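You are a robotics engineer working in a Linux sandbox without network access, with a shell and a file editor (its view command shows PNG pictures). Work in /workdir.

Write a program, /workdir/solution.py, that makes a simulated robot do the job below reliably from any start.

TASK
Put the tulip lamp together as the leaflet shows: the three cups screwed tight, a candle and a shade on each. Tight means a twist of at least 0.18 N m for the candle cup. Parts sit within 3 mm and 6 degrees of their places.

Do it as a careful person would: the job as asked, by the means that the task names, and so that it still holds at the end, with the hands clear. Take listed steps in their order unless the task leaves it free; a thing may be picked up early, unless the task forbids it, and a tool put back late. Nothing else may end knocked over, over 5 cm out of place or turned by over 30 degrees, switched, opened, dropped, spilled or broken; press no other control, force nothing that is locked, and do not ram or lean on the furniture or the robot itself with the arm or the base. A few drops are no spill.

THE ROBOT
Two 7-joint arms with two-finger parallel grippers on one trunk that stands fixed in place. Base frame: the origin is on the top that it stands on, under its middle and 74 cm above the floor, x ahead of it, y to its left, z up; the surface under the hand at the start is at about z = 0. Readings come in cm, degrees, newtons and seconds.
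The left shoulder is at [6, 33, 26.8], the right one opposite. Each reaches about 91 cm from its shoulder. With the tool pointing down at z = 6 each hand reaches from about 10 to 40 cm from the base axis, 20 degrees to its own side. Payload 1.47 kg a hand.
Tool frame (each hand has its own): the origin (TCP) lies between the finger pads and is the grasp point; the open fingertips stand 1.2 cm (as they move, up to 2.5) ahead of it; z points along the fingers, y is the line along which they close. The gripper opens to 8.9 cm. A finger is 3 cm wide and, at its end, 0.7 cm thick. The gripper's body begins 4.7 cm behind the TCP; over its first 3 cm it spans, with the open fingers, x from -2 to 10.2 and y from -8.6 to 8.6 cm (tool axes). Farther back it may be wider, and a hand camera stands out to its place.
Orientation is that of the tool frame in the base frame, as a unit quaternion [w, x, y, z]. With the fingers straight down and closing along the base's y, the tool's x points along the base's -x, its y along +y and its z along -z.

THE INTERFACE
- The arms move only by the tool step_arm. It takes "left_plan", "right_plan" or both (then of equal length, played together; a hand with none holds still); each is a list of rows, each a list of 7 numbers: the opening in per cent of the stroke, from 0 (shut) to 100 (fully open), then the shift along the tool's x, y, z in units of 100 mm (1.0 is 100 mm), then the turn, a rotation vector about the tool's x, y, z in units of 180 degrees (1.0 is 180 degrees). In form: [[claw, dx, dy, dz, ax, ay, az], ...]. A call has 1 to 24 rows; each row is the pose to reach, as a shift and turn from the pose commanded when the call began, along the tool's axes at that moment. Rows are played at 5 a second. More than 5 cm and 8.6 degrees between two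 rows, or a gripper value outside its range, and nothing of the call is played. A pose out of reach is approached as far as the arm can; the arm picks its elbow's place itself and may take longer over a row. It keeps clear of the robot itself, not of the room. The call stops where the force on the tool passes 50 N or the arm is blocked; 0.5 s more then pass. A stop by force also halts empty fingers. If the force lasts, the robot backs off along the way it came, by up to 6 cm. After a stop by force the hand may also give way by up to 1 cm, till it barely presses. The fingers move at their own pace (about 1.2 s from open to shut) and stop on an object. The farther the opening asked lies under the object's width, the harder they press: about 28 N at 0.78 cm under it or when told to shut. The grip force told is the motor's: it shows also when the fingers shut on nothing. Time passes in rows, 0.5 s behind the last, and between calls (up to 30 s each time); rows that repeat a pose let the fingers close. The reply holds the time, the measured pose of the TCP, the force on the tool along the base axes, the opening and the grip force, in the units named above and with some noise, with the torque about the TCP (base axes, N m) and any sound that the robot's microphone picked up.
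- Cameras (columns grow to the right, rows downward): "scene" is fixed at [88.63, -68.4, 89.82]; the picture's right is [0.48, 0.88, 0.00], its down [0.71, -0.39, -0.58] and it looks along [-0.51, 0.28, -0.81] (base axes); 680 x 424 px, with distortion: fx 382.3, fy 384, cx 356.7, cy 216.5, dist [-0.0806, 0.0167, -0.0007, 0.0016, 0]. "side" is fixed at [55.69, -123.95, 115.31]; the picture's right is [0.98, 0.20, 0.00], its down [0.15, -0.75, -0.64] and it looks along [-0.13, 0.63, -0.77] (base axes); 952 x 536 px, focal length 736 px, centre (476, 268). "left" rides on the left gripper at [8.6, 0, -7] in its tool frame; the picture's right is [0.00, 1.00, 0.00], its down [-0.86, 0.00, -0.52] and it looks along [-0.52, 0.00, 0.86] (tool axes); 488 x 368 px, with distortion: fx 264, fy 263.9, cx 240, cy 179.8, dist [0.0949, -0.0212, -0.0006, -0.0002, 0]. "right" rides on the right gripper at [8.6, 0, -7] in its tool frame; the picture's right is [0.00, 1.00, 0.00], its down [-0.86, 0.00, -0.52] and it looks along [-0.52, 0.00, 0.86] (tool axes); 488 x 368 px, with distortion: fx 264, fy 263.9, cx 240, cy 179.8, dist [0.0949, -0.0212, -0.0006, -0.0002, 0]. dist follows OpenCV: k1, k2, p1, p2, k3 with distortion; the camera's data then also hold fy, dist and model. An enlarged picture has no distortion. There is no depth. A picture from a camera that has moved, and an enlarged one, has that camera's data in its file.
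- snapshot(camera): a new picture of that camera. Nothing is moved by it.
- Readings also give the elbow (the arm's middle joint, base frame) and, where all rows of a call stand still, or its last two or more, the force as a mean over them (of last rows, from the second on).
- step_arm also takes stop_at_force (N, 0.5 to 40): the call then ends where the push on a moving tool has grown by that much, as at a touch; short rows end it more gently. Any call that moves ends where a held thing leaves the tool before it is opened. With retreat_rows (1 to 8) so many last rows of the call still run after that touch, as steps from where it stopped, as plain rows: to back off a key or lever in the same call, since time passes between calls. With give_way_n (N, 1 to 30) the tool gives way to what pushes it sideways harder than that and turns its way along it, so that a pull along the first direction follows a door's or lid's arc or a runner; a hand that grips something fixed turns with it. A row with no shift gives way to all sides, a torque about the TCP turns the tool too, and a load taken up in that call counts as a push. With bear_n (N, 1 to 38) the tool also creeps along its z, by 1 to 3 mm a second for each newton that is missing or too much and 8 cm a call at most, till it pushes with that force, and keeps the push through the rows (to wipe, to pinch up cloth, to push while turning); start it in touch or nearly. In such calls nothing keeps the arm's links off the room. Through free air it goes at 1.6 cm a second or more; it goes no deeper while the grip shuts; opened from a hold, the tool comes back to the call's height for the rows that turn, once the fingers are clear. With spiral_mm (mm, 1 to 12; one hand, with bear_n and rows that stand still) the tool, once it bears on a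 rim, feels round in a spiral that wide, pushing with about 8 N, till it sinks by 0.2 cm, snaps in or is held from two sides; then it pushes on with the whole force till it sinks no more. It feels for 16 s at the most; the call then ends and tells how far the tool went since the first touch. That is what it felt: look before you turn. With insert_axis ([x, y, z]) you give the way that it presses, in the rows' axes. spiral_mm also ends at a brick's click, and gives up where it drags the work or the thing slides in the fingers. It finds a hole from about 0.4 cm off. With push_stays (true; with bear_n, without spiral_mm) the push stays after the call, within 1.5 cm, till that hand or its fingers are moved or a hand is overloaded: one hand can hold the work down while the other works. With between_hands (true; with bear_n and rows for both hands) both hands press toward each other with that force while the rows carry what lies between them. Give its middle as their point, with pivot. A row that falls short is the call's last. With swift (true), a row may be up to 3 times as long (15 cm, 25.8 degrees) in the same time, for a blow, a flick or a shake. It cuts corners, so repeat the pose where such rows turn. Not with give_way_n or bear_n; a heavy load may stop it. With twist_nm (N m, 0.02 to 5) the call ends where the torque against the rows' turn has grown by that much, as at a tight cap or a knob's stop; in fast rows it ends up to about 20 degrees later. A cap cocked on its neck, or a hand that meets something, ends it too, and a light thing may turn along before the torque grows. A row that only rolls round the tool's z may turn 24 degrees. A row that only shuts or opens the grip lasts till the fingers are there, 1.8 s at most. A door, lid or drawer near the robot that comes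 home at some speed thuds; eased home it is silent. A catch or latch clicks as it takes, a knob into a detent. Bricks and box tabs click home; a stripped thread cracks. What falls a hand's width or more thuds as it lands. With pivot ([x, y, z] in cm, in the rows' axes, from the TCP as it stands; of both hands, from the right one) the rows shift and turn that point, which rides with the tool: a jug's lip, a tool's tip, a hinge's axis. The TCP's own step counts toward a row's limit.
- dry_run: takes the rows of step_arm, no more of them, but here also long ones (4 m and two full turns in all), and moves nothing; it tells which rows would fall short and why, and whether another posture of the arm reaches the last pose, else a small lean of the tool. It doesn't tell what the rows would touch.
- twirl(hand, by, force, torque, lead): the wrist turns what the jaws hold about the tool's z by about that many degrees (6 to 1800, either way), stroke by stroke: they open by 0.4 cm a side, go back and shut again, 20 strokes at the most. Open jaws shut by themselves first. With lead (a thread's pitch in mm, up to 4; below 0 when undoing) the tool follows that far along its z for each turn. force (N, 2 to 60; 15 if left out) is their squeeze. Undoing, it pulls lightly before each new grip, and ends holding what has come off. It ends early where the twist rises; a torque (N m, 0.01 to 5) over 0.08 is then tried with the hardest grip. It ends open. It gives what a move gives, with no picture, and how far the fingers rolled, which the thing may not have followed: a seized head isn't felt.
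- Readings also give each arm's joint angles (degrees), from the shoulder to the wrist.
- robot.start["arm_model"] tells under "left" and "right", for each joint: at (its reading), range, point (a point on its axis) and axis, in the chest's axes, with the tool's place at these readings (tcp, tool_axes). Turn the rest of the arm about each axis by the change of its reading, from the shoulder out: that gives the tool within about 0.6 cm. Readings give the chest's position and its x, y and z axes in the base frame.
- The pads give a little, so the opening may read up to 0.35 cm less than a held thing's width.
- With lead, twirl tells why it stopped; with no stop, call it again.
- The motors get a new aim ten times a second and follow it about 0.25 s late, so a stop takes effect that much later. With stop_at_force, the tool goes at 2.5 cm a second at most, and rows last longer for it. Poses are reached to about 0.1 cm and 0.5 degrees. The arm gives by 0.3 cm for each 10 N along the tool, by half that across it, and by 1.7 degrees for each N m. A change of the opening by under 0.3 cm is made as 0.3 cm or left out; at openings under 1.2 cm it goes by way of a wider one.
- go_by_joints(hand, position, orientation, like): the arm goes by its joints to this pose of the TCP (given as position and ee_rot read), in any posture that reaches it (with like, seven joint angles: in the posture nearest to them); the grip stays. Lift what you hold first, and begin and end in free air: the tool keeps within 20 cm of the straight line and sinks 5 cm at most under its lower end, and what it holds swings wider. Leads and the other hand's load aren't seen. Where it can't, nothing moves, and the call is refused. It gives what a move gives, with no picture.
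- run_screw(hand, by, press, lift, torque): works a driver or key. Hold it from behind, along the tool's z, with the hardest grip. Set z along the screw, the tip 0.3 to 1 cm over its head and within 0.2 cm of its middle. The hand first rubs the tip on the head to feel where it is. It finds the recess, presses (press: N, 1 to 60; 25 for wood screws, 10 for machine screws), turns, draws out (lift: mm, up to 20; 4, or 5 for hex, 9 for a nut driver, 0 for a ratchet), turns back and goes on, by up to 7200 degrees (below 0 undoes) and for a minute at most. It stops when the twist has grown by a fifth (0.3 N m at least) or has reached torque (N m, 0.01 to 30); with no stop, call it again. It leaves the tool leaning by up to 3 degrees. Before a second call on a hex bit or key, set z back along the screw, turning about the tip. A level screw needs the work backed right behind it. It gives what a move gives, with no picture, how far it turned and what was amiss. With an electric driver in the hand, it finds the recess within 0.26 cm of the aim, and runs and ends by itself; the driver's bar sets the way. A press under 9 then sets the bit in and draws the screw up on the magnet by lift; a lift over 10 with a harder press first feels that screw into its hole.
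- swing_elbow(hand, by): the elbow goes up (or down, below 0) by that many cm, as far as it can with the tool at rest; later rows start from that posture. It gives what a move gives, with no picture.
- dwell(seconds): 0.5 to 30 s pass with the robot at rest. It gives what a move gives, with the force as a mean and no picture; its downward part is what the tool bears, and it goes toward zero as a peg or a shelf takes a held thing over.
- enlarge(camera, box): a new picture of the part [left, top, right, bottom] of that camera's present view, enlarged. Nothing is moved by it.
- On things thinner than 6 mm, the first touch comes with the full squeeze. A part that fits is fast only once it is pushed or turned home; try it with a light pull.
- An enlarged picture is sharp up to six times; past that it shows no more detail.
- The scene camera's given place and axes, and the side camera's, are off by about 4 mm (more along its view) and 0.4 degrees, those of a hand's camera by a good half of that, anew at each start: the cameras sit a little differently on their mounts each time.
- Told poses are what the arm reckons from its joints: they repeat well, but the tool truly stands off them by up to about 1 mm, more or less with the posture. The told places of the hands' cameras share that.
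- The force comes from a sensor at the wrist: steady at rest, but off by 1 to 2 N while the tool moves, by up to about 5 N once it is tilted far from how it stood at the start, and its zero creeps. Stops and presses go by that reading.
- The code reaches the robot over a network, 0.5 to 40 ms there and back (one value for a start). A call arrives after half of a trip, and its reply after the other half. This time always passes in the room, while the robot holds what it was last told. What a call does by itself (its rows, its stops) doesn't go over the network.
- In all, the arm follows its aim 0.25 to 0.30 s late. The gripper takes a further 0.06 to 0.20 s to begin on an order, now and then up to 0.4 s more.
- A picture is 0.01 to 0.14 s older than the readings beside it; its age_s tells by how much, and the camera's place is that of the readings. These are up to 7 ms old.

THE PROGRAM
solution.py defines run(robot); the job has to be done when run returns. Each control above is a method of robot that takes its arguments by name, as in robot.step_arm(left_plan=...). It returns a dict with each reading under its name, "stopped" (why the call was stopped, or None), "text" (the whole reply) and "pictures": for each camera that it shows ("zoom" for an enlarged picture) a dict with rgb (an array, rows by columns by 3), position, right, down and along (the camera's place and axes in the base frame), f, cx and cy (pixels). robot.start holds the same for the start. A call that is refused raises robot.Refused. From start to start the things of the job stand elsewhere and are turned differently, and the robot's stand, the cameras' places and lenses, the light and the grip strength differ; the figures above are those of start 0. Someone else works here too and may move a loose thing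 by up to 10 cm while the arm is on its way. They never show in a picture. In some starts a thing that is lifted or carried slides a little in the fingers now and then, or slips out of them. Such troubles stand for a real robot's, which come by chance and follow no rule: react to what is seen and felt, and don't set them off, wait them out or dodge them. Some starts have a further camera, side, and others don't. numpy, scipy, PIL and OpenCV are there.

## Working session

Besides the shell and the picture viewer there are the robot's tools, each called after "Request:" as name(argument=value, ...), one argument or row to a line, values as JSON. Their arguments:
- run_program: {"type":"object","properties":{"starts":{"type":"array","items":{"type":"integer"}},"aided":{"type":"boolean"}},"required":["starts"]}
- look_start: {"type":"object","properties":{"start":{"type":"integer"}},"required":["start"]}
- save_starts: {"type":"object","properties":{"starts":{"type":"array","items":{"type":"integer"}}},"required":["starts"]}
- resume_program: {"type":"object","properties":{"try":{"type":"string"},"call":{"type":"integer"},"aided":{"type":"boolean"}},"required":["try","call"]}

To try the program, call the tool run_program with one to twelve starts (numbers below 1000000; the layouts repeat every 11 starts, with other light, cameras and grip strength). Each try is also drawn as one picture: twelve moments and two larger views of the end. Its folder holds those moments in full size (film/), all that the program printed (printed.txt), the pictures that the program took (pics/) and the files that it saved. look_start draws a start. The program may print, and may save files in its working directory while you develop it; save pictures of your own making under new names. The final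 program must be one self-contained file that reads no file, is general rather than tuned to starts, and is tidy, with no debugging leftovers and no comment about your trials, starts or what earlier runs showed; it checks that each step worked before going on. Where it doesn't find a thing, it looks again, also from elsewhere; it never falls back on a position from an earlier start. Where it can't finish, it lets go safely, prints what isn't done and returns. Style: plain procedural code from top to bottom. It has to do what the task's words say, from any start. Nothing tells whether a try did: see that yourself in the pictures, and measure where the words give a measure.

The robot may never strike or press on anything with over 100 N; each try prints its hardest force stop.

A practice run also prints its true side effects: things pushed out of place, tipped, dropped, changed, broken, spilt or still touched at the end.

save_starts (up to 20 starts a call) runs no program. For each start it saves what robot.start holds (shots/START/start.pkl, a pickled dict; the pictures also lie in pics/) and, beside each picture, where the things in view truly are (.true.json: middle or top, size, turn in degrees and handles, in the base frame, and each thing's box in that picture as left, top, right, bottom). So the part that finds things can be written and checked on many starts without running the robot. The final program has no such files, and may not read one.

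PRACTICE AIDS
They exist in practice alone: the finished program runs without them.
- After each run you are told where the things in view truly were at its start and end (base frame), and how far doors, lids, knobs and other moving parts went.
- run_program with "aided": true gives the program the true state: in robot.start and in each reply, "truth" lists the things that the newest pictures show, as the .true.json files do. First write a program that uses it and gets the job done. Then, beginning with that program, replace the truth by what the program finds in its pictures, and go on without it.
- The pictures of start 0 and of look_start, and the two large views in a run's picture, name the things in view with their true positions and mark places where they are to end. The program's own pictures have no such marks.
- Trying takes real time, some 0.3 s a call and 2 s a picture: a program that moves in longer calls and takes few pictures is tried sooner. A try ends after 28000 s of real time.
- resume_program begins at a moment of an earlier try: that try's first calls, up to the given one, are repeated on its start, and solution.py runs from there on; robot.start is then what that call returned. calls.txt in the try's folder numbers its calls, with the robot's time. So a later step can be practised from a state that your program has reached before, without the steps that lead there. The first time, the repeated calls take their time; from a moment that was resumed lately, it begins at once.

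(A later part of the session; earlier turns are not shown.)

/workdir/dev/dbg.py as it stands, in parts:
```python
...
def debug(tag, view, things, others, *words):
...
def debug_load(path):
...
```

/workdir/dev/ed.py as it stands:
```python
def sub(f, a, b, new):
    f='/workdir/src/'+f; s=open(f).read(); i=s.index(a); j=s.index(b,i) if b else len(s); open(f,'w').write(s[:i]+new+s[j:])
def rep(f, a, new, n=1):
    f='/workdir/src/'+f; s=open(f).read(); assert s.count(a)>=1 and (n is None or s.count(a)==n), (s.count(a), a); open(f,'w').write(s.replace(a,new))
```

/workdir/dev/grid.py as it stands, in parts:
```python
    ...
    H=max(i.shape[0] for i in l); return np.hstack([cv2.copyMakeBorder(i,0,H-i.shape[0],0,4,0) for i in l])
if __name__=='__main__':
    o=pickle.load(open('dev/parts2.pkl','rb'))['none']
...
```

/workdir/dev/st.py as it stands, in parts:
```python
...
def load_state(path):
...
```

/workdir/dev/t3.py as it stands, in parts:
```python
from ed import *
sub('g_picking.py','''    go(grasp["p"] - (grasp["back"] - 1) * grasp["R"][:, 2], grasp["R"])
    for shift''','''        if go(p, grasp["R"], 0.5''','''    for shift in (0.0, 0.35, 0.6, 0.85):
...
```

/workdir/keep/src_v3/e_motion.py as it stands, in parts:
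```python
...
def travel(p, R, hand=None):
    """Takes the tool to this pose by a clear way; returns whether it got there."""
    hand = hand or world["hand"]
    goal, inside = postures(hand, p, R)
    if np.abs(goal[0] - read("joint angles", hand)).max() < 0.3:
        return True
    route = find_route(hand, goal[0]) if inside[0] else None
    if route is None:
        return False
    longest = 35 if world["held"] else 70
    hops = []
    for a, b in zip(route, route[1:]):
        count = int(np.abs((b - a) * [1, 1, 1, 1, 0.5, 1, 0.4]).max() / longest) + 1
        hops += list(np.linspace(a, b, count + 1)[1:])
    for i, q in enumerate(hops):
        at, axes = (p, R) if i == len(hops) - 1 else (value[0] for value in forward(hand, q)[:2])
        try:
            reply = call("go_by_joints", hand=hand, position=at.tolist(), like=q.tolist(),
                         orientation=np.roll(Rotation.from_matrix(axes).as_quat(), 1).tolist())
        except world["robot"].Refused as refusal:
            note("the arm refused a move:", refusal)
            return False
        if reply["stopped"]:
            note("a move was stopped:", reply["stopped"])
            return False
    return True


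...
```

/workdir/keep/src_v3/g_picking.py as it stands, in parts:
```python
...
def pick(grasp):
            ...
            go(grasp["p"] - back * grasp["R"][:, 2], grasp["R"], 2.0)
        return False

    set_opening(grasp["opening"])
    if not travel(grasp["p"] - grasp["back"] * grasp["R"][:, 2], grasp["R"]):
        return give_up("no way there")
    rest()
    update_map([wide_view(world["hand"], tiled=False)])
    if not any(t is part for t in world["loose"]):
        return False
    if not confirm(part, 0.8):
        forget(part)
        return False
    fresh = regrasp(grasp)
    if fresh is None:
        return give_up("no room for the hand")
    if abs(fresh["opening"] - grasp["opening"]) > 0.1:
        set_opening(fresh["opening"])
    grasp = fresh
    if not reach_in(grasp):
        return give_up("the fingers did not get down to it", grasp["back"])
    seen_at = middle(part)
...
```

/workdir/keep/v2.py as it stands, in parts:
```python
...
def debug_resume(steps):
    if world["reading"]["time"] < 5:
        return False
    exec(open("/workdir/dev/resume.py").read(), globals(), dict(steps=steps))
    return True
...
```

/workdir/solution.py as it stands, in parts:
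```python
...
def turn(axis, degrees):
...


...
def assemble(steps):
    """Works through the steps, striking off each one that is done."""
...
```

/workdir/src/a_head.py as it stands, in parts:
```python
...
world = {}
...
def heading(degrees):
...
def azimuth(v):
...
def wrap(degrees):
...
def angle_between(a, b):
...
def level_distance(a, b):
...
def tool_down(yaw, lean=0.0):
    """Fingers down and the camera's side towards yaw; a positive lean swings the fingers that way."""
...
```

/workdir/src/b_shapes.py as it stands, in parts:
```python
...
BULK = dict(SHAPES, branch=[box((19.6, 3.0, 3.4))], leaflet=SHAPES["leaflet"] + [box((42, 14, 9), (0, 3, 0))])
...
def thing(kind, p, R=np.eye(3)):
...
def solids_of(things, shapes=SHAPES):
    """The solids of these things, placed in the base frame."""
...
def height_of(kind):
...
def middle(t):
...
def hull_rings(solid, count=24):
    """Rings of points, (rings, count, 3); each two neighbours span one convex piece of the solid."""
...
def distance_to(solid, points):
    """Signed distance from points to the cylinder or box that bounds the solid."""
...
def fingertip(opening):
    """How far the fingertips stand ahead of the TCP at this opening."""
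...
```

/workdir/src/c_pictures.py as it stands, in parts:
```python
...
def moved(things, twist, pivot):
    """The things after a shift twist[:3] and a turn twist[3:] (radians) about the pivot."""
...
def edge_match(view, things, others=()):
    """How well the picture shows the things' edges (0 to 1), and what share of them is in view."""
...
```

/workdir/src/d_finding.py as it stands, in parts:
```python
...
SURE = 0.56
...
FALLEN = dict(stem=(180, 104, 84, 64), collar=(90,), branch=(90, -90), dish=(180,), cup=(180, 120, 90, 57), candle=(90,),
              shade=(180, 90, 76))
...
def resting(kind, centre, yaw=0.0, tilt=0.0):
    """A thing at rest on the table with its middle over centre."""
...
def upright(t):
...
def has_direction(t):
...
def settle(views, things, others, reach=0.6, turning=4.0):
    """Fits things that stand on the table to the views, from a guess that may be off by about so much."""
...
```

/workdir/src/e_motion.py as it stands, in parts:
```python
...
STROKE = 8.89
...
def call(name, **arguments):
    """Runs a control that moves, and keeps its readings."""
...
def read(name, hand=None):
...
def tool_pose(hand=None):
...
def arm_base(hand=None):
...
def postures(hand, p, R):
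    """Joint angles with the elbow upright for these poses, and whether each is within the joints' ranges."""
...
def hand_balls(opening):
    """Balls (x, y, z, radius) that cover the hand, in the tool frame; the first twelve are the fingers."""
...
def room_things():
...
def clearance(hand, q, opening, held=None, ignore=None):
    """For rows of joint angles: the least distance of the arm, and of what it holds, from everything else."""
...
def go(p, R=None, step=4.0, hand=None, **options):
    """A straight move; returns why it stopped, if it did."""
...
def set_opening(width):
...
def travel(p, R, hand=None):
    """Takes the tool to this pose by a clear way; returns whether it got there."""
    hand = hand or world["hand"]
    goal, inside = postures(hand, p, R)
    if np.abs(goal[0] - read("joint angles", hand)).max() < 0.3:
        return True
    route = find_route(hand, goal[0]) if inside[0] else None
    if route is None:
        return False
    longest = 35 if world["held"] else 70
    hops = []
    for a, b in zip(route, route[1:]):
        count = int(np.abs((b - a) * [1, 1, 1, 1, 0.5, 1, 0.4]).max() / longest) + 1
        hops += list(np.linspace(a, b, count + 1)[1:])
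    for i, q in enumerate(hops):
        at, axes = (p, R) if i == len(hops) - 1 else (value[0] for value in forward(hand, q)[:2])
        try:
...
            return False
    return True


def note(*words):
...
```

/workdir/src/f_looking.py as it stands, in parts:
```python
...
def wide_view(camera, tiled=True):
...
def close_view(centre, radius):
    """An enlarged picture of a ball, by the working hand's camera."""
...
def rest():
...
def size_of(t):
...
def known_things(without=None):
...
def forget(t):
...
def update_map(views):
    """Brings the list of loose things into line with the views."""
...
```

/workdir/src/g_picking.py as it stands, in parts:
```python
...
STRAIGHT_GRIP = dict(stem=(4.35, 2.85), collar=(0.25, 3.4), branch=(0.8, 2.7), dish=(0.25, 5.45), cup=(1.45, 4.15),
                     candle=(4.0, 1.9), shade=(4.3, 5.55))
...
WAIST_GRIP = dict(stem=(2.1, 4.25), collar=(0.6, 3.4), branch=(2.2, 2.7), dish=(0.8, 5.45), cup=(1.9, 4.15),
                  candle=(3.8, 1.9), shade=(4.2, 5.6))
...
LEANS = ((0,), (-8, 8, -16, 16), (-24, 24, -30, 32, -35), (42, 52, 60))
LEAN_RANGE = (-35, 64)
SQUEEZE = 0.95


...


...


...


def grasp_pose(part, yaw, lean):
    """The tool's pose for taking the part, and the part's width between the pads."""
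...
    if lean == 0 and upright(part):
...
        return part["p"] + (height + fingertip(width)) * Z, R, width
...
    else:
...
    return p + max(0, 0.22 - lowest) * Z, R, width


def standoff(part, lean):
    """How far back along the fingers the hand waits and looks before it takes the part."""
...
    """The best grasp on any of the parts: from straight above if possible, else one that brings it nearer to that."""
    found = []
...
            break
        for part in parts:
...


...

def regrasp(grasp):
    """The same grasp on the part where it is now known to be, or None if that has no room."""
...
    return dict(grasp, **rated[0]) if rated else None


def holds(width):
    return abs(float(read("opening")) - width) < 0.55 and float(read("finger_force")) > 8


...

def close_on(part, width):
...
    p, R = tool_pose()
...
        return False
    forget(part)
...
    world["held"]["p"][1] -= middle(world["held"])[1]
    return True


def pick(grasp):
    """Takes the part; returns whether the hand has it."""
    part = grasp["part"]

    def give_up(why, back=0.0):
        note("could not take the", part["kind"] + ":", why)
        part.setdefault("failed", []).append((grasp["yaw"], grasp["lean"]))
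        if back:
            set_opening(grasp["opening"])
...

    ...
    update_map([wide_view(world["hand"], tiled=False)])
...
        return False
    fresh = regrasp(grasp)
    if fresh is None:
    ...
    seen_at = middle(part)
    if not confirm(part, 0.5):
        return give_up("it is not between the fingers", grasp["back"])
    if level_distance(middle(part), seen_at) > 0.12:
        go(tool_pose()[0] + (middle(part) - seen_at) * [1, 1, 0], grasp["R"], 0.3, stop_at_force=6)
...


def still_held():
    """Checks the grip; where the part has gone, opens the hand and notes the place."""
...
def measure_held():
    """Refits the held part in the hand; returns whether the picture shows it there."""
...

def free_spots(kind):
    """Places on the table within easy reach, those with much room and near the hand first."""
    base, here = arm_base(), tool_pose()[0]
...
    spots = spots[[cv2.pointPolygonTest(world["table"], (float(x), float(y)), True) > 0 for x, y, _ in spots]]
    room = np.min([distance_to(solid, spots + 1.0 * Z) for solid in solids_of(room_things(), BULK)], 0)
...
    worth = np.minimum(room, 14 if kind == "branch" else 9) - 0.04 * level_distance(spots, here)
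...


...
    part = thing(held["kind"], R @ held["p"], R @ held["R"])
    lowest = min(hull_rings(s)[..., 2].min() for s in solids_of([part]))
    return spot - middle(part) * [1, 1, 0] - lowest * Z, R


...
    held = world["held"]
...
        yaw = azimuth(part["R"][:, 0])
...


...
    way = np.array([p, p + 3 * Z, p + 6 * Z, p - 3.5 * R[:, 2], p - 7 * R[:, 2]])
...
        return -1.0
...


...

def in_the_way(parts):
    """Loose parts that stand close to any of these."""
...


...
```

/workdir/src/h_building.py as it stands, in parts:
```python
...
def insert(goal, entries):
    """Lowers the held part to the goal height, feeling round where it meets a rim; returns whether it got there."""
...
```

```bash
cd /workdir && cp -r src keep/src_v3 && cat > /tmp/edit1.py <<'E'
import sys; sys.path.insert(0,'/workdir/dev')
from ed import *
f='g_picking.py'
sub(f,'# A branch on its side is pinched','def regrasp(grasp)','''# A branch on its side is pinched at the top rim of its hub with the pads' edges, which then stay clear of its arms.
HUB_RIM_GRIP = (4.42, 2.95)
LEANS = ((0,), (-8, 8, -16, 16), (-24, 24, -30, 32, -35), (42, 52, 60))
LEAN_RANGE = (-35, 64)
SQUEEZE = 0.95


def lies(part):
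    return abs(part["R"][2, 2]) < 0.97


def skew_of(part, yaw):
    """For a part that lies: how far, from -90 to 90, its axis is turned from running along the pads."""
    return wrap(2 * (azimuth(part["R"][:, 2]) - yaw)) / 2 if lies(part) else 0.0


def span(kind, skew):
    """The opening that a lying part needs between pads that are askew to it."""
    angle, width = np.radians(abs(skew)), WAIST_GRIP[kind][1]
    return min((width + 3.1 * np.sin(angle)) / (np.cos(angle) + 1e-6), width * np.cos(angle) + height_of(kind) * np.sin(angle))


def grasp_pose(part, yaw, lean):
    """The tool's pose for taking the part, and the part's width between the pads."""
    kind, R, skew = part["kind"], tool_down(yaw, lean), skew_of(part, yaw)
    if lean == 0 and upright(part):
        height, width = STRAIGHT_GRIP[kind]
        return part["p"] + (height + fingertip(width)) * Z, R, width
    if abs(skew) > 5:
        height, width = height_of(kind) / 2, span(kind, skew)
    else:
        height, width = HUB_RIM_GRIP if kind == "branch" and lies(part) else WAIST_GRIP[kind]
    contact, tip = part["p"] + height * part["R"][:, 2], fingertip(min(width, WAIST_GRIP[kind][1]))
    towards_low_corner = -np.clip(lean / 16, -1, 1) * (contact[2] < 1.3)
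    p = contact - R @ [towards_low_corner, 0, tip - 0.9]
    lowest = min((p + R @ [x, 0, tip])[2] for x in (-1.5, 1.5))
    return p + max(0, 0.22 - lowest) * Z, R, width


def standoff(part, lean):
    """How far back along the fingers the hand waits and looks before it takes the part."""
    top = middle(part)[2] * 2
    return 7.0 if lean > 35 else max(7.0, top / 2 + 4.5)


def grasp_choices(part, leans, askew):
    """Pairs of yaw and lean: square to the part, or askew, which serves only to carry a lying part elsewhere."""
    axis = azimuth(part["R"][:, 2])
    if not lies(part) and askew:
        yaws = []
    elif not lies(part):
        radial = azimuth(part["p"] - arm_base()) + np.arange(-165, 166, 15)
        yaws = azimuth(part["R"][:, 0]) + np.array([0, 180]) if part["kind"] == "branch" else radial
    elif part["kind"] == "branch":
        yaws, leans = ([axis - 90, axis + 90], leans) if askew else ([axis], [lean for lean in leans if lean in (0, -8)])
    else:
        yaws = [axis + turned for turned in range(0, 360, 18) if (turned % 180 > 0) == askew]
    return [(yaw, lean) for yaw in yaws for lean in leans
            if not any(abs(wrap(yaw - y)) < 20 and lean == l for y, l in part.get("failed", ()))]


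def righting(part, yaw, lean):
    """The lean at which to put the part down again, and how many degrees from upright it then comes to rest."""
    axis = part["R"][:, 2]
    tilt = np.degrees(np.arctan2(axis @ heading(yaw), axis[2]))
    senses = (1, -1) if abs(tilt) > 170 else (np.sign(tilt),)
    if abs(skew_of(part, yaw)) > 5:
        options = []
    elif part["kind"] == "dish" and abs(tilt) > 170:
        options = [(lean + sense * 100, 0) for sense in senses]
    else:
        rests = sorted(other for other in (0, *FALLEN[part["kind"]]) if other == 0 or 0 < other < abs(tilt) - 20)
        options = [(lean + sense * (abs(tilt) - other), other) for other in rests for sense in senses]
    slack = 28 if part["kind"] == "branch" else 10
    for new, left in options:
        if LEAN_RANGE[0] - slack < new < LEAN_RANGE[1] + slack:
            return np.clip(new, *LEAN_RANGE), left
    return lean, angle_between(axis, Z)


def rate_grasps(part, choices, least_room=0.15):
    """For choices of (yaw, lean): grasps that the arm can reach and approach, with the room that each has."""
    if not choices:
        return []
    hand, grasps, poses = world["hand"], [], []
    for yaw, lean in choices:
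        p, R, width = grasp_pose(part, yaw, lean)
        back = standoff(part, lean)
        grasps.append(dict(part=part, yaw=yaw, lean=lean, p=p, R=R, width=width, back=back))
        poses += [(p - share * back * R[:, 2], R) for share in (0, 0.25, 0.5, 0.75, 1)]
    q, inside = postures(hand, np.array([p for p, _ in poses]), np.array([R for _, R in poses]))
    rated = []
    for grasp, q_way, ok in zip(grasps, q.reshape(-1, 5, 7), inside.reshape(-1, 5).all(1)):
        if not ok or np.abs(np.diff(q_way, axis=0)).max() > 30 or grasp["width"] + 1.1 > STROKE:
            continue
        for spare in (1.1,) if part["kind"] == "branch" and lies(part) else (2.0, 1.1):
            opening = min(grasp["width"] + spare, STROKE)
            gaps = clearance(hand, q_way, opening, ignore=part)
            room = min(gaps.min(), gaps[-1] - 0.5)
            if room > (0.6 if spare > 1.5 else least_room):
                worth = min(room, 2.0) + 0.5 * spare - 0.004 * abs(q_way[0, 6]) - 0.02 * abs(grasp["lean"])
                rated.append(dict(grasp, opening=opening, worth=worth))
                break
    return rated


def best_grasp(parts, askew_too=True):
    """The best grasp on any of the parts: from straight above if possible, else one that brings it nearer to that."""
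    found = []
    for askew, leans in [(False, leans) for leans in LEANS] + [(True, leans) for leans in LEANS[:3] if askew_too]:
        if any(grasp["left"] == 0 or askew for grasp in found):
            break
        for part in parts:
            for grasp in rate_grasps(part, grasp_choices(part, leans, askew)):
                put_lean, left = righting(part, grasp["yaw"], grasp["lean"])
                found.append(dict(grasp, put_lean=put_lean, left=left, direct=grasp["lean"] == 0 and upright(part)))
    return max(found, key=lambda grasp: grasp["worth"] - grasp["left"] + 3 * upright(grasp["part"]), default=None)


def other_rests(part):
    """The ways in which a part might rest where this one is thought to."""
    for tilt in (0, *FALLEN[part["kind"]]):
        yaws = [azimuth(part["R"][:, 0])] if part["kind"] == "branch" or tilt in (0, 180) else range(0, 360, 30)
        yield from (resting(part["kind"], middle(part), yaw, tilt) for yaw in yaws)


def confirm(part, reach, doubt=False):
    """Refits a loose part in a close picture; returns whether it is there, and rests as was thought.

    In doubt, the other ways of resting are compared unless the picture fits this one very well."""
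    view, others = close_view(middle(part), size_of(part) + reach), known_things(part)
    fitted = settle([view], [part], others, reach)[0]
    match, share = edge_match(view, [fitted], others)
    debug("confirm", view, [fitted], others, match, share, (fitted["p"] - part["p"]).round(2), "tilt", round(angle_between(part["R"][:, 2], Z)))
    if doubt and not part.get("proven") and (match < 0.75 or part["kind"] in ("stem", "dish") or not upright(part)):
        rivals = [settle([view], [t], others, 1.0, 15)[0] for t in other_rests(part)]
        rival = max(rivals, key=lambda t: edge_match(view, [t], others)[0])
        part["proven"] = True
        debug("rival", view, [rival], others, edge_match(view, [rival], others)[0], "tilt", round(angle_between(rival["R"][:, 2], Z)))
        if edge_match(view, [rival], others)[0] > max(match + 0.06, SURE):
            part.update(p=rival["p"], R=rival["R"])
            return False
    if match < 0.45 or share < 0.25:
        forget(part)
        return False
    part.update(p=fitted["p"], R=fitted["R"])
    return True


''')
sub(f,'def regrasp(grasp)','def holds(width)','''def regrasp(grasp):
    """The same grasp on the part where it is now known to be, or None if that has no room."""
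    part, yaw = grasp["part"], grasp["yaw"]
    yaws = [other for askew in (False, True) for other, _ in grasp_choices(dict(part, failed=()), [0], askew)]
    yaw = min(yaws, key=lambda other: abs(wrap(other - yaw))) if has_direction(part) else yaw
    rated = rate_grasps(part, [(yaw, grasp["lean"])], -0.2)
    return dict(grasp, **rated[0]) if rated else None


''')
sub(f,'def close_on(part, width)','def pick(grasp)','''def close_on(part, width):
    """Shuts the fingers on the part, which they may turn square to them; returns whether they hold it."""
    p, R = tool_pose()
    skew = skew_of(part, azimuth(np.cross(R[:, 1], -Z)))
    endings = {0.0: width}
    if abs(skew) > 10:
        endings = {ending - skew: span(part["kind"], ending) for ending in np.sign(skew) * np.arange(0, 91, 10)}
    set_opening(min(endings.values()) - SQUEEZE)
    swing = min(endings, key=lambda ending: abs(endings[ending] - 0.1 - float(read("opening"))) + 0.002 * abs(ending))
    if not holds(endings[swing]):
        return False
    forget(part)
    (p, R), part = tool_pose(), moved([part], np.r_[0, 0, 0, np.radians(swing) * Z], middle(part))[0]
    world["held"] = dict(thing(part["kind"], (part["p"] - p) @ R, R.T @ part["R"]), width=endings[swing])
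    world["held"]["p"][1] -= middle(world["held"])[1]
    return True


''')
rep(f,'''    if not any(t is part for t in world["loose"]):
        return False
    if not confirm(part, 0.8):
        forget(part)
        return False
''','''    if not any(t is part for t in world["loose"]) or not confirm(part, 0.8, doubt=True):
        return False
''')
rep(f,'''    if not confirm(part, 0.5):
        forget(part)
        return give_up''','''    if not confirm(part, 0.5):
        return give_up''')
sub(f,'def free_spots(kind)','def in_the_way','''def free_spots(kind):
    """Places on the table within easy reach, those with much room and near the hand first."""
    base, here = arm_base(), tool_pose()[0]
    spots = np.array([base + reach * heading(a) for reach in range(28, 62, 4) for a in range(-180, 180, 6)])
    spots = spots[[cv2.pointPolygonTest(world["table"], (float(x), float(y)), True) > 0 for x, y, _ in spots]]
    room = np.min([distance_to(solid, spots + 1.0 * Z) for solid in solids_of(room_things(), BULK)], 0)
    for t, radius in [(t, 12) for t in world["lamp"][:1]] + [(world["fixtures"][0], 10)]:
        room = np.minimum(room, level_distance(spots, t["p"]) - radius)
    worth = np.minimum(room, 14 if kind == "branch" else 9) - 0.04 * level_distance(spots, here)
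    return spots[np.argsort(-worth)][:80]


def set_down_pose(spot, yaw, lean):
    """The tool's pose in which the held part just touches the table over this spot."""
    held, R = world["held"], tool_down(yaw, lean)
    part = thing(held["kind"], R @ held["p"], R @ held["R"])
    lowest = min(hull_rings(s)[..., 2].min() for s in solids_of([part]))
    return spot - middle(part) * [1, 1, 0] - lowest * Z, R


def released(p, R):
    """The held part as it comes to rest when it is let go with the tool in this pose."""
    held = world["held"]
    part = thing(held["kind"], p + R @ held["p"], R @ held["R"])
    tilt, yaw = angle_between(part["R"][:, 2], Z), azimuth(part["R"][:, 2]) + 90
    tilt = min((0, *FALLEN[part["kind"]]), key=lambda other: abs(other - tilt) + 30 * (other == 180))
    if part["kind"] == "branch" and tilt == 0:
        yaw = azimuth(part["R"][:, 0])
    return resting(part["kind"], middle(part), yaw, tilt)


def set_down_room(p, R, opening):
    """The room for bringing the held part down to this pose and for drawing the open hand back."""
    way = np.array([p, p + 3 * Z, p + 6 * Z, p - 3.5 * R[:, 2], p - 7 * R[:, 2]])
    q, inside = postures(world["hand"], way, np.array([R] * 5))
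    if not inside.all():
        return -1.0
    return min(clearance(world["hand"], q, opening).min(), clearance(world["hand"], q[:3], opening, world["held"]).min())


def set_down_choices(lean, opening):
    """Spots and yaws with room for the held part; first those where it can be taken up in a better way."""
    others = []
    for spot in free_spots(world["held"]["kind"]):
        for swing in (0, -30, 30, -60, 60, -90, 90, -135, 135):
            yaw = azimuth(spot - arm_base()) + swing
            p, R = set_down_pose(spot, yaw, lean)
            if set_down_room(p, R, opening) > 0.3:
                part = released(p, R)
                grasp = best_grasp([part], askew_too=False)
                if grasp and grasp["worth"] > 1.0 and (grasp["direct"] or grasp["left"] < angle_between(part["R"][:, 2], Z) - 5):
                    yield spot, yaw
                else:
                    others.append((spot, yaw))
    yield from others


def put_down(lean):
    """Sets the held part on a free spot with the tool at this lean, and lets go."""
    if not still_held():
        return
    held = world["held"]
    opening = min(held["width"] + 1.4, STROKE)
    for spot, yaw in set_down_choices(lean, opening):
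        p, R = set_down_pose(spot, yaw, lean)
        arrived = travel(p + 6 * Z, R)
        if not still_held():
            return
        if not arrived:
            continue
        rest()
        measure_held()
        update_map([wide_view(world["hand"], tiled=False)])
        axis = R @ held["R"][:, 2]
        tilt = np.degrees(np.arctan2(axis @ heading(yaw), axis[2])) * (axis[2] > 0.85)
        p, R = set_down_pose(spot, yaw, np.clip(lean + tilt, *LEAN_RANGE))
        if set_down_room(p, R, opening) < 0:
            continue
        go(p + 1.0 * Z, R, 1.5, stop_at_force=8)
        go(p - 0.15 * Z, R, 0.12, stop_at_force=3)
        if still_held():
            world["loose"].append(released(*tool_pose()))
            world["held"] = None
            set_opening(opening)
            go(tool_pose()[0] - 7 * R[:, 2], R, 1.5)
        return
    note("there is no free spot for the", held["kind"])


''')
f='e_motion.py'
rep(f,'''        try:
            reply = call("go_by_joints", hand=hand, position=at.tolist(), like=q.tolist(),
                         orientation=np.roll(Rotation.from_matrix(axes).as_quat(), 1).tolist())
        except world["robot"].Refused as refusal:
            note("the arm refused a move:", refusal)
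            return False
        if reply["stopped"]:
            note("a move was stopped:", reply["stopped"])
            return False
''','''        try:
            stopped = call("go_by_joints", hand=hand, position=at.tolist(), like=q.tolist(),
                           orientation=np.roll(Rotation.from_matrix(axes).as_quat(), 1).tolist())["stopped"]
        except world["robot"].Refused:
            note("going straight, as the arm found no way by its joints")
            stopped = go(at, axes, 3.0, hand)
        if stopped or np.linalg.norm(tool_pose(hand)[0] - at) > 2:
            note("a move fell short:", stopped)
            return False
''')
E
python /tmp/edit1.py && grep -n "grasp_yaws\|unproven" src/*.py; cat > dev/mc.py <<'E'
from st import *
import copy, multiprocessing as mp
rng=None
def trial(args):
    path,seed=args
    rng=np.random.default_rng(seed)
    steps=load_state(path)
    if not steps: return None
    kind=steps[0][0]
    world['held']=None
    g=best_grasp([t for t in world['loose'] if t['kind']==kind])
    if g is None: return (path,seed,kind,'nograsp0',[],None)
    src=g['part']; forget(src)
    for _ in range(50):
        tilt=rng.choice(FALLEN[kind]); yaw=rng.uniform(0,360)
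        if kind=='branch': yaw=azimuth(src['R'][:,0])+rng.normal()*20
        t=resting(kind,middle(src)+rng.uniform(0,5)*heading(rng.uniform(0,360)),yaw,tilt)
        pts=np.vstack([hull_rings(s,12).reshape(-1,3) for s in solids_of([t])])
        if min(distance_to(s,pts).min() for s in solids_of(room_things()))>0.05: break
    else: return None
    world['loose'].append(t); hist=[]; t0=time.time(); where=(middle(t).round(1),int(tilt),round(level_distance(middle(t),arm_base()),1),round(skew_of(t,azimuth(middle(t)-arm_base()))))
    for n in range(6):
        g=best_grasp([t]); 
        if g is None:
            g=best_grasp(in_the_way([t]))
            if g is None: return (path,seed,kind,'nograsp',hist,where)
            hist.append('move '+g['part']['kind'])
        if g['direct'] and g['part'] is t: return (path,seed,kind,'ok',hist,where,time.time()-t0)
        part=g['part']; forget(part); p,R=g['p'],g['R']
        sk=skew_of(part,g['yaw']); sw=-sk if abs(sk)<60 else np.sign(sk)*90-sk
        pp=moved([part],np.r_[0,0,0,np.radians(sw)*Z],middle(part))[0]
        w=span(part['kind'],sk+sw) if abs(sk)>5 else g['width']
        world['held']=dict(thing(part['kind'],(pp['p']-p)@R,R.T@pp['R']),width=w)
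        ch=next(set_down_choices(g['put_lean'],min(w+1.4,STROKE)),None)
        hist.append((round(angle_between(part['R'][:,2],Z)),round(sk),g['lean'],round(float(g['put_lean']))))
        if ch is None: return (path,seed,kind,'nospot',hist,where)
        new=released(*set_down_pose(*ch,g['put_lean'])); world['held']=None; world['loose'].append(new)
        if part is t: t=new
    return (path,seed,kind,'loop',hist,where)
if __name__=='__main__':
    n=int(sys.argv[1])
    paths=sorted(glob.glob('/workdir/runs/020_start*/state*.pkl'))
    jobs=[(p,i*1000+j) for j,p in enumerate(paths) for i in range(n)]
    with mp.Pool(os.cpu_count()) as P: res=[r for r in P.map(trial,jobs,4) if r]
    import collections
    print(collections.Counter((r[2],r[3]) for r in res).most_common())
    print('steps',collections.Counter((r[2],len(r[4])) for r in res if r[3]=='ok'))
    print('max time',max(r[6] for r in res if r[3]=='ok'))
    for r in res:
        if r[3]!='ok': print(r[0][-20:],*r[1:])
E
cd dev && nproc && time OMP_NUM_THREADS=1 OPENBLAS_NUM_THREADS=1 python mc.py 2
```

```text
2
[(('dish', 'nospot'), 54), (('cup', 'ok'), 54), (('candle', 'ok'), 53), (('shade', 'ok'), 47), (('stem', 'ok'), 20), (('collar', 'nospot'), 19), (('branch', 'ok'), 19), (('collar', 'ok'), 1), (('branch', 'nograsp'), 1), (('candle', 'nograsp'), 1), (('shade', 'nograsp'), 1)]
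steps Counter({('cup', 2): 30, ('candle', 2): 29, ('candle', 1): 24, ('shade', 2): 24, ('shade', 1): 23, ('cup', 1): 13, ('branch', 1): 11, ('cup', 3): 11, ('stem', 1): 9, ('stem', 2): 9, ('branch', 2): 8, ('stem', 3): 2, ('collar', 1): 1})
max time 1.442131757736206
_start22/state01.pkl 1001 collar nospot [(90, -72, -35, -35), (90, 0, -16, 64)] (array([ 14. , -28.2,   1.7]), 90, np.float64(9.3), -81)
_start22/state03.pkl 3 dish nospot [(180, 0, -30, 64)] (array([ 28.6, -48. ,   0.6]), 180, np.float64(27.1), 0)
_start22/state03.pkl 1003 dish nospot [(180, 0, -30, 64)] (array([ 27. , -46.8,   0.6]), 180, np.float64(25.1), 0)
_start22/state04.pkl 4 dish nospot [(180, 0, -30, 64)] (array([ 26.9, -12.8,   0.6]), 180, np.float64(29.0), 0)
_start22/state04.pkl 1004 dish nospot [(180, 0, -30, 64)] (array([ 24.7, -11.9,   0.6]), 180, np.float64(28.2), 0)
_start22/state05.pkl 5 dish nospot [(180, 0, -35, 64)] (array([  2.5, -14. ,   0.6]), 180, np.float64(19.3), 0)
_start22/state05.pkl 1005 dish nospot [(180, 0, -35, 64)] (array([ 5.4, -9.1,  0.6]), 180, np.float64(23.9), 0)
_start23/state01.pkl 16 collar nospot [(90, 36, -16, -16), (90, 0, -16, 64)] (array([ 11.5, -12.1,   1.7]), 90, np.float64(21.6), 39)
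_start23/state01.pkl 1016 collar nospot [(90, 0, -24, 64)] (array([  8.4, -11.6,   1.7]), 90, np.float64(21.6), 88)
_start23/state03.pkl 18 dish nospot [(180, 0, -30, 64)] (array([20.7,  1.1,  0.6]), 180, np.float64(37.1), 0)
_start23/state03.pkl 1018 dish nospot [(180, 0, -30, 64)] (array([23. , -4.1,  0.6]), 180, np.float64(33.5), 0)
_start23/state04.pkl 19 dish nospot [(180, 0, -30, 64)] (array([12.6, -2.4,  0.6]), 180, np.float64(31.4), 0)
_start23/state04.pkl 1019 dish nospot [(180, 0, -30, 64)] (array([11.4, -6.5,  0.6]), 180, np.float64(27.0), 0)
_start23/state05.pkl 20 dish nospot [(180, 0, -30, 64)] (array([ 28.1, -15.8,   0.6]), 180, np.float64(28.0), 0)
_start23/state05.pkl 1020 dish nospot [(180, 0, -30, 64)] (array([ 27.7, -16.7,   0.6]), 180, np.float64(27.1), 0)
_start24/state01.pkl 31 collar nospot [(90, 0, -16, 64)] (array([55.2, 36.2,  1.7]), 90, np.float64(49.3), 51)
_start24/state01.pkl 1031 collar nospot [(90, 0, -16, 64)] (array([52.8, 32.5,  1.7]), 90, np.float64(46.9), -20)
_start24/state03.pkl 33 dish nospot [(180, 0, -30, 64)] (array([48.1, 55.8,  0.6]), 180, np.float64(47.9), 0)
_start24/state03.pkl 1033 dish nospot [(180, 0, -30, 64)] (array([49.5, 55.3,  0.6]), 180, np.float64(48.9), 0)
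_start24/state04.pkl 34 dish nospot [(180, 0, -30, 64)] (array([78.7, 41.4,  0.6]), 180, np.float64(73.2), 0)
_start24/state04.pkl 1034 dish nospot [(180, 0, -30, 64)] (array([79.2, 37.5,  0.6]), 180, np.float64(73.4), 0)
_start24/state05.pkl 35 dish nospot [(180, 0, -30, 64)] (array([21.6, 33.6,  0.6]), 180, np.float64(15.6), 0)
_start24/state05.pkl 1035 dish nospot [(180, 0, -30, 64)] (array([20. , 32.7,  0.6]), 180, np.float64(14.0), 0)
_start27/state01.pkl 46 collar nospot [(90, 0, -16, 64)] (array([38.2, -8.4,  1.7]), 90, np.float64(40.5), 19)
_start27/state01.pkl 1046 collar nospot [(90, -72, 0, 0), (90, 0, -16, 64)] (array([ 35.9, -12.2,   1.7]), 90, np.float64(36.5), 87)
_start27/state03.pkl 48 dish nospot [(180, 0, -30, 64)] (array([16.2,  2.7,  0.6]), 180, np.float64(37.1), 0)
_start27/state03.pkl 1048 dish nospot [(180, 0, -30, 64)] (array([19.7,  2.7,  0.6]), 180, np.float64(38.3), 0)
_start27/state04.pkl 49 dish nospot [(180, 0, -30, 64)] (array([ 43.1, -14.1,   0.6]), 180, np.float64(41.7), 0)
_start27/state04.pkl 1049 dish nospot [(180, 0, -30, 64)] (array([ 45.9, -18.6,   0.6]), 180, np.float64(42.4), 0)
_start27/state05.pkl 50 dish nospot [(180, 0, -30, 64)] (array([ 21.6, -36.6,   0.6]), 180, np.float64(16.0), 0)
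_start27/state05.pkl 1050 dish nospot [(180, 0, -8, -8), (180, 0, -30, 64)] (array([ 27.1, -35.4,   0.6]), 180, np.float64(21.2), 0)
_start28/state01.pkl 61 collar nospot [(90, 0, -16, 64)] (array([ 14.1, -14.4,   1.7]), 90, np.float64(20.3), -22)
_start28/state01.pkl 1061 collar nospot [(90, 0, 0, 0), (90, 0, -16, 64)] (array([15.1, -8.4,  1.7]), 90, np.float64(26.2), 62)
_start28/state03.pkl 63 dish nospot [(180, 0, -30, 64)] (array([23. ,  3.9,  0.6]), 180, np.float64(40.6), 0)
_start28/state03.pkl 1063 dish nospot [(180, 0, -30, 64)] (array([20.2,  3. ,  0.6]), 180, np.float64(38.7), 0)
_start28/state04.pkl 64 dish nospot [(180, 0, -30, 64)] (array([ 27.3, -18. ,   0.6]), 180, np.float64(26.1), 0)
_start28/state04.pkl 1064 dish nospot [(180, 0, -30, 64)] (array([ 26.3, -17.4,   0.6]), 180, np.float64(25.6), 0)
_start28/state05.pkl 65 dish nospot [(180, 0, -30, 64)] (array([  8.6, -19.3,   0.6]), 180, np.float64(13.9), 0)
_start28/state05.pkl 1065 dish nospot [(180, 0, -35, 64)] (array([ 11. , -22. ,   0.6]), 180, np.float64(12.1), 0)
_start29/state01.pkl 76 collar nospot [(90, 0, 0, 0), (90, 0, -16, 64)] (array([17.6,  1.3,  1.7]), 90, np.float64(36.2), -51)
_start29/state01.pkl 1076 collar nospot [(90, 0, -16, 64)] (array([20.3,  4.9,  1.7]), 90, np.float64(40.5), -26)
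_start29/state03.pkl 78 dish nospot [(180, 0, -35, 64)] (array([ 9. , -1.4,  0.6]), 180, np.float64(31.8), 0)
_start29/state03.pkl 1078 dish nospot [(180, 0, -30, 64)] (array([14.1, -0.3,  0.6]), 180, np.float64(33.7), 0)
_start29/state04.pkl 79 dish nospot [(180, 0, -30, 64)] (array([ 11.4, -49.6,   0.6]), 180, np.float64(17.5), 0)
_start29/state04.pkl 1079 dish nospot [(180, 0, -30, 64)] (array([ 15.7, -50.4,   0.6]), 180, np.float64(19.9), 0)
_start29/state05.pkl 80 dish nospot [(180, 0, -35, 64)] (array([ 18.4, -34.1,   0.6]), 180, np.float64(12.4), 0)
_start29/state05.pkl 1080 dish nospot [(180, 0, -35, 64)] (array([ 15.2, -30.2,   0.6]), 180, np.float64(9.6), 0)
_start30/state01.pkl 88 collar nospot [(90, -18, 0, 0), (90, 0, -16, 64)] (array([ 41.4, -15.2,   1.7]), 90, np.float64(39.6), -42)
_start30/state01.pkl 1088 collar nospot [(90, 0, -16, 64)] (array([ 42.9, -12.1,   1.7]), 90, np.float64(42.4), 85)
_start30/state03.pkl 90 dish nospot [(180, 0, -30, 64)] (array([13.7, 12.2,  0.6]), 180, np.float64(45.8), 0)
_start30/state03.pkl 1090 dish nospot [(180, 0, -30, 64)] (array([16.6, 13.3,  0.6]), 180, np.float64(47.5), 0)
_start30/state04.pkl 91 dish nospot [(180, 0, -35, 64)] (array([  3.9, -22.4,   0.6]), 180, np.float64(10.8), 0)
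_start30/state04.pkl 1091 dish nospot [(180, 0, -30, 64)] (array([  1.3, -18.4,   0.6]), 180, np.float64(15.3), 0)
_start30/state05.pkl 92 dish nospot [(180, 0, -35, 64)] (array([ 21.5, -18. ,   0.6]), 180, np.float64(21.5), 0)
_start30/state05.pkl 1092 dish nospot [(180, 0, -35, 64)] (array([ 20.3, -17. ,   0.6]), 180, np.float64(21.5), 0)
_start31/state01.pkl 103 collar nospot [(90, 0, -16, 64)] (array([19.3, 20.1,  1.7]), 90, np.float64(54.8), -53)
_start31/state01.pkl 1103 collar nospot [(90, 0, -16, 64)] (array([15.6, 17.3,  1.7]), 90, np.float64(51.2), -87)
_start31/state02.pkl 1104 branch nograsp [] (array([ 40.6, -20.9,   1.5]), -90, np.float64(36.6), 30)
_start31/state03.pkl 105 dish nospot [(180, 0, -30, 64)] (array([32.4, -4.8,  0.6]), 180, np.float64(38.6), 0)
_start31/state03.pkl 1105 dish nospot [(180, 0, -30, 64)] (array([25.7, -7.3,  0.6]), 180, np.float64(32.4), 0)
_start31/state04.pkl 106 dish nospot [(180, 0, -30, 64)] (array([17.2,  2.7,  0.6]), 180, np.float64(37.4), 0)
_start31/state04.pkl 1106 dish nospot [(180, 0, -30, 64)] (array([19. ,  6.7,  0.6]), 180, np.float64(41.8), 0)
_start31/state05.pkl 107 dish nospot [(180, 0, -35, 64)] (array([ 17.3, -28. ,   0.6]), 180, np.float64(12.4), 0)
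_start31/state05.pkl 1107 dish nospot [(180, 0, 42, 42), (180, 0, -30, 64)] (array([ 21. , -25.7,   0.6]), 180, np.float64(16.6), 0)
_start32/state01.pkl 118 collar nospot [(90, 0, -16, 64)] (array([40.9, 58.6,  1.7]), 90, np.float64(43.3), 29)
_start32/state01.pkl 1118 collar nospot [(90, 0, -16, 64)] (array([46. , 54.2,  1.7]), 90, np.float64(45.3), 18)
_start37/state01.pkl 121 collar nospot [(90, 0, -16, 64)] (array([67.7, 42.5,  1.7]), 90, np.float64(62.4), -51)
_start37/state01.pkl 1121 collar nospot [(90, 0, -16, 64)] (array([70.3, 43.2,  1.7]), 90, np.float64(65.1), -54)
_start37/state03.pkl 123 dish nospot [(180, 0, -30, 64)] (array([53.1, 25.6,  0.6]), 180, np.float64(47.7), 0)
_start37/state03.pkl 1123 dish nospot [(180, 0, -30, 64)] (array([54. , 26.5,  0.6]), 180, np.float64(48.4), 0)
_start37/state04.pkl 124 dish nospot [(180, 0, -30, 64)] (array([35.6, 47.6,  0.6]), 180, np.float64(33.0), 0)
_start37/state04.pkl 1124 dish nospot [(180, 0, -30, 64)] (array([33.9, 48.8,  0.6]), 180, np.float64(32.0), 0)
_start37/state05.pkl 125 dish nospot [(180, 0, -30, 64)] (array([20.4, 34.3,  0.6]), 180, np.float64(14.5), 0)
_start37/state05.pkl 1125 dish nospot [(180, 0, -30, 64)] (array([21.3, 32. ,  0.6]), 180, np.float64(15.3), 0)
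_start37/state11.pkl 131 candle nograsp [] (array([34.3, 29.6,  1. ]), 90, np.float64(28.5), -30)
_start37/state13.pkl 1133 shade nograsp [] (array([  0. , -12.3,   3. ]), 76, np.float64(45.7), 7)
real	5m11.691s
user	10m6.736s
sys	0m0.173s
```

```bash
cd /workdir && cat > /tmp/edit2.py <<'E'
import sys; sys.path.insert(0,'/workdir/dev')
from ed import *
f='g_picking.py'
rep(f,'''LEANS = ((0,)''','''# Flat parts fall upright by themselves when they are let go at this tilt.
TOPPLES = dict(dish=85, collar=50)
LEANS = ((0,)''')
rep(f,'''    if abs(skew_of(part, yaw)) > 5:
        options = []
    elif part["kind"] == "dish" and abs(tilt) > 170:
        options = [(lean + sense * 100, 0) for sense in senses]
    else:
        rests = sorted(other for other in (0, *FALLEN[part["kind"]]) if other == 0 or 0 < other < abs(tilt) - 20)
        options = [(lean + sense * (abs(tilt) - other), other) for other in rests for sense in senses]
    slack = 28 if part["kind"] == "branch" else 10
    for new, left in options:
        if LEAN_RANGE[0] - slack < new < LEAN_RANGE[1] + slack:
            return np.clip(new, *LEAN_RANGE), left
    return lean, angle_between(axis, Z)
''','''    rests = [0] + sorted(other for other in FALLEN[kind] if 0 < other < abs(tilt) - 20)
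    slack = 28 if kind == "branch" else 10
    for left in rests if abs(skew_of(part, yaw)) < 5 else ():
        for sense in senses:
            new = lean + sense * max(0, abs(tilt) - max(left, TOPPLES.get(kind, 0)))
            if LEAN_RANGE[0] - slack < new < LEAN_RANGE[1] + slack:
                return np.clip(new, *LEAN_RANGE), left
    return lean, angle_between(axis, Z)
''')
rep(f,'''    axis = part["R"][:, 2]
    tilt = np.degrees(np.arctan2(axis @ heading(yaw), axis[2]))
    senses''','''    kind, axis = part["kind"], part["R"][:, 2]
    tilt = np.degrees(np.arctan2(axis @ heading(yaw), axis[2]))
    senses''')
rep(f,'''    """The tool's pose in which the held part just touches the table over this spot."""
    held, R = world["held"], tool_down(yaw, lean)
    part = thing(held["kind"], R @ held["p"], R @ held["R"])
    lowest = min(hull_rings(s)[..., 2].min() for s in solids_of([part]))
''','''    """The tool's pose in which the held part touches the table over this spot, or is as near as the hand allows."""
    held, R = world["held"], tool_down(yaw, lean)
    part, balls = thing(held["kind"], R @ held["p"], R @ held["R"]), hand_balls(held["width"])[12:]
    lowest = min(*(hull_rings(s)[..., 2].min() for s in solids_of([part])), (balls[:, :3] @ R[2] - balls[:, 3]).min() - 0.6,
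                 *(R[2] @ [x, 0, fingertip(held["width"])] - 0.2 for x in (-1.5, 1.5)))
''')
rep(f,'''    tilt = min((0, *FALLEN[part["kind"]]), key=lambda other: abs(other - tilt) + 30 * (other == 180))
''','''    rests = FALLEN[part["kind"]] if tilt > TOPPLES.get(part["kind"], 20) + 15 else (0,)
    tilt = min(rests, key=lambda other: abs(other - tilt) + 30 * (other == 180))
''')
E
python /tmp/edit2.py; cd dev; time OMP_NUM_THREADS=1 OPENBLAS_NUM_THREADS=1 python mc.py 8 | cut -c1-260 | sed 's/np.float64//g' | head -60
```

```text
[(('dish', 'ok'), 216), (('candle', 'ok'), 212), (('cup', 'ok'), 211), (('shade', 'ok'), 191), (('stem', 'ok'), 80), (('collar', 'ok'), 80), (('branch', 'ok'), 78), (('cup', 'nograsp'), 5), (('candle', 'nograsp'), 4), (('branch', 'nograsp'), 2), (('shade', 'no
steps Counter({('dish', 1): 211, ('candle', 1): 114, ('cup', 2): 107, ('shade', 1): 104, ('candle', 2): 98, ('shade', 2): 87, ('cup', 1): 68, ('collar', 1): 66, ('branch', 1): 47, ('stem', 2): 45, ('cup', 3): 34, ('stem', 1): 32, ('branch', 2): 30, ('collar', 
max time 1.6007578372955322
_start23/state11.pkl 2026 candle nograsp [] (array([ 64.5, -22.2,   1. ]), 90, (59.5), -36)
_start29/state02.pkl 6077 branch nograsp [] (array([ 40.3, -20.7,   1.5]), -90, (36.5), 50)
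_start30/state08.pkl 2095 cup nograsp [] (array([ 12.2, -27.8,   1.8]), 180, (8.1), 0)
_start31/state02.pkl 1104 branch nograsp [] (array([ 40.6, -20.9,   1.5]), -90, (36.6), 30)
_start37/state08.pkl 2128 cup nograsp [] (array([13.5, 28.1,  2.1]), 90, (9.0), -83)
_start37/state08.pkl 4128 cup nograsp [] (array([12.7, 27.6,  2.1]), 90, (8.7), 53)
_start37/state08.pkl 5128 cup nograsp [] (array([13.7, 26.8,  2.1]), 120, (9.9), -13)
_start37/state08.pkl 7128 cup nograsp [] (array([18.6, 23.4,  1.8]), 180, (15.9), 0)
_start37/state10.pkl 3130 candle nograsp [] (array([ 34.8, -16.2,   1. ]), 90, (57.0), -75)
_start37/state10.pkl 7130 candle nograsp [] (array([ 34.2, -14.7,   1. ]), 90, (55.4), -38)
_start37/state11.pkl 131 candle nograsp [] (array([34.3, 29.6,  1. ]), 90, (28.5), -30)
_start37/state13.pkl 1133 shade nograsp [] (array([  0. , -12.3,   3. ]), 76, (45.7), 7)
real	5m9.753s
user	10m15.854s
sys	0m0.301s
```

```bash
cd /workdir && cat > dev/stage.py <<'E'
# ---- development only: staged falls
_fetch = fetch
_rng = None
def _lose(p):
    world.update(held=None, lost_near=p)
def _drop():
    p, R = tool_pose(); yaw = azimuth(R[:, 0])
    for lean in _rng.permutation([-45, -35, 35, 50, 60]):
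        R2 = tool_down(yaw, lean)
        way = [tool_down(yaw, lean * s) for s in (0.33, 0.66, 1)]
        q, ok = postures(world["hand"], np.array([p] * 3), np.array(way))
        if ok.all() and clearance(world["hand"], q, STROKE, world["held"]).min() > 0.5:
            go(p, R2); note("STAGE drop", world["held"]["kind"], lean); set_opening(STROKE); _lose(p); return
    note("STAGE drop straight"); set_opening(STROKE); _lose(p)
def _roll(put):
    global LEAN_RANGE
    part = world["loose"][-1]
    rated = rate_grasps(part, grasp_choices(part, (60,), False))
    if lies(part):
        rated = [g for g in rated if part["R"][:, 2] @ heading(g["yaw"]) > 0]
    if not rated:
        note("STAGE no roll"); return False
    g = max(rated, key=lambda g: g["worth"])
    if not pick(g):
        note("STAGE pick failed"); return False
    keep, LEAN_RANGE = LEAN_RANGE, (-62, 64)
    put_down(put); LEAN_RANGE = keep
    note("STAGE rolled", part["kind"], put)
    return True
def fetch(kind):
    global _rng
    if _rng is None:
        _rng = np.random.default_rng(int(abs(world["lamp"][0]["p"][0]) * 1000))
    ok = _fetch(kind)
    key = len(world["lamp"])
    if not ok or world.get("staged") == key:
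        return ok
    world["staged"] = key
    mode = _rng.choice(dict(stem="AABC", collar="AB", branch="AD", dish="AB", cup="AABC", candle="AAN", shade="AABCN")[kind].replace("", " ").split())
    if mode == "N":
        return ok
    if mode == "A":
        _drop()
    elif mode == "D":
        p, R = tool_pose(); world["held"]["kind"] = "branch"
        for spot in free_spots("branch"):
            yaw = azimuth(spot - arm_base()) + _rng.uniform(-60, 60)
            R2 = tool_down(yaw) @ turn(X, _rng.choice([-62, 62]))
            q, good = postures(world["hand"], spot + 9 * Z, R2)
            if good[0] and clearance(world["hand"], q, 6, world["held"]).min() > 0.5 and travel(spot + 9 * Z, R2):
                break
        note("STAGE branch sideways"); set_opening(6.0); _lose(tool_pose()[0]); go(tool_pose()[0] + 10 * Z)
    else:
        put_down(0)
        if world["lost_near"] is None and _roll(-58 if kind == "dish" else -30) and mode == "C" and world["lost_near"] is None:
            _roll(-30)
        if world["lost_near"] is None and world["loose"][-1]["kind"] == kind:
            t = world["loose"].pop(); _lose(t["p"])
    return _fetch(kind)
E
cat > dev/build.sh <<'E'
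cd /workdir; (for f in src/*.py; do cat $f; echo; echo; done; cat dev/dbg.py $1; echo "RESUME = r'''"; cat dev/resume.py; echo "'''") > solution.py; python -c "import solution"; wc -l solution.py
E
cat > dev/resume.py <<'E'
steps = debug_load("/workdir/runs/020_start32/state02.pkl")
forget([t for t in world["loose"] if t["kind"] == "branch"][0])
world["lost_near"] = tool_pose()[0]; world["claw"][world["hand"]] = 100.0
world["stop_at"] = 12
assemble(steps)
E
sh dev/build.sh
```

```text
1898 solution.py
```

Request:
resume_program(
  try="020_start32",
  call=141,
)

```text
start 32: the program ran to its end; ended at 252 s after 78 calls; force stops 0; side effects: none; picture: runs/021_start32/film.png
truly, at the start (base frame, cm): red stem middle [27.2, -8.4, 2.6], turned -122.0 degrees; brass collar middle [41.8, 54.0, 0.6], turned 164.0 degrees; brass branch middle [38.3, 15.5, 1.7], turned -132.0 degrees; drip dish middle [34.9, 49.9, 0.6], turned 75.0 degrees; white candle middle [17.2, 26.6, 3.5], turned -40.0 degrees; tulip shade middle [22.2, 40.1, 4.3], turned -98.0 degrees; drip dish middle [57.4, 56.1, 0.6], turned 108.0 degrees; white candle middle [25.3, 8.7, 3.5], turned -64.0 degrees; tulip shade middle [23.0, 1.6, 4.3], turned -30.0 degrees; drip dish middle [73.4, 49.0, 0.6], turned 24.0 degrees; white candle middle [10.8, 23.5, 3.5], turned 83.0 degrees; tulip shade middle [3.9, 9.8, 4.3], turned 141.0 degrees; candle cup middle [45.4, 44.0, 1.8], turned -94.0 degrees; candle cup middle [62.0, 44.0, 1.8], turned -55.0 degrees; candle cup middle [48.3, 36.1, 1.8], turned -45.0 degrees; lamp leaflet middle [62.1, 6.2, 13.3], turned -121.0 degrees
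truly, at the end (base frame, cm): red stem middle [35.6, 28.1, 4.6], turned -19.0 degrees; brass collar middle [35.5, 28.1, 7.8], turned 178.0 degrees; brass branch middle [35.6, 28.1, 10.1], turned 43.0 degrees; drip dish middle [34.9, 49.9, 0.6], turned 75.0 degrees; white candle middle [17.2, 26.6, 3.5], turned -40.0 degrees; tulip shade middle [22.2, 40.1, 4.3], turned -98.0 degrees; drip dish middle [57.4, 56.1, 0.6], turned 108.0 degrees; white candle middle [25.3, 8.7, 3.5], turned -64.0 degrees; tulip shade middle [23.0, 1.6, 4.3], turned -30.0 degrees; drip dish middle [73.4, 49.0, 0.6], turned 24.0 degrees; white candle middle [10.8, 23.5, 3.5], turned 83.0 degrees; tulip shade middle [3.9, 9.8, 4.3], turned 141.0 degrees; candle cup middle [45.4, 44.0, 1.8], turned -94.0 degrees; candle cup middle [62.0, 44.0, 1.8], turned -55.0 degrees; candle cup middle [48.3, 36.1, 1.8], turned -45.0 degrees; lamp foot middle [35.6, 28.1, 6.7], turned -135.0 degrees
```

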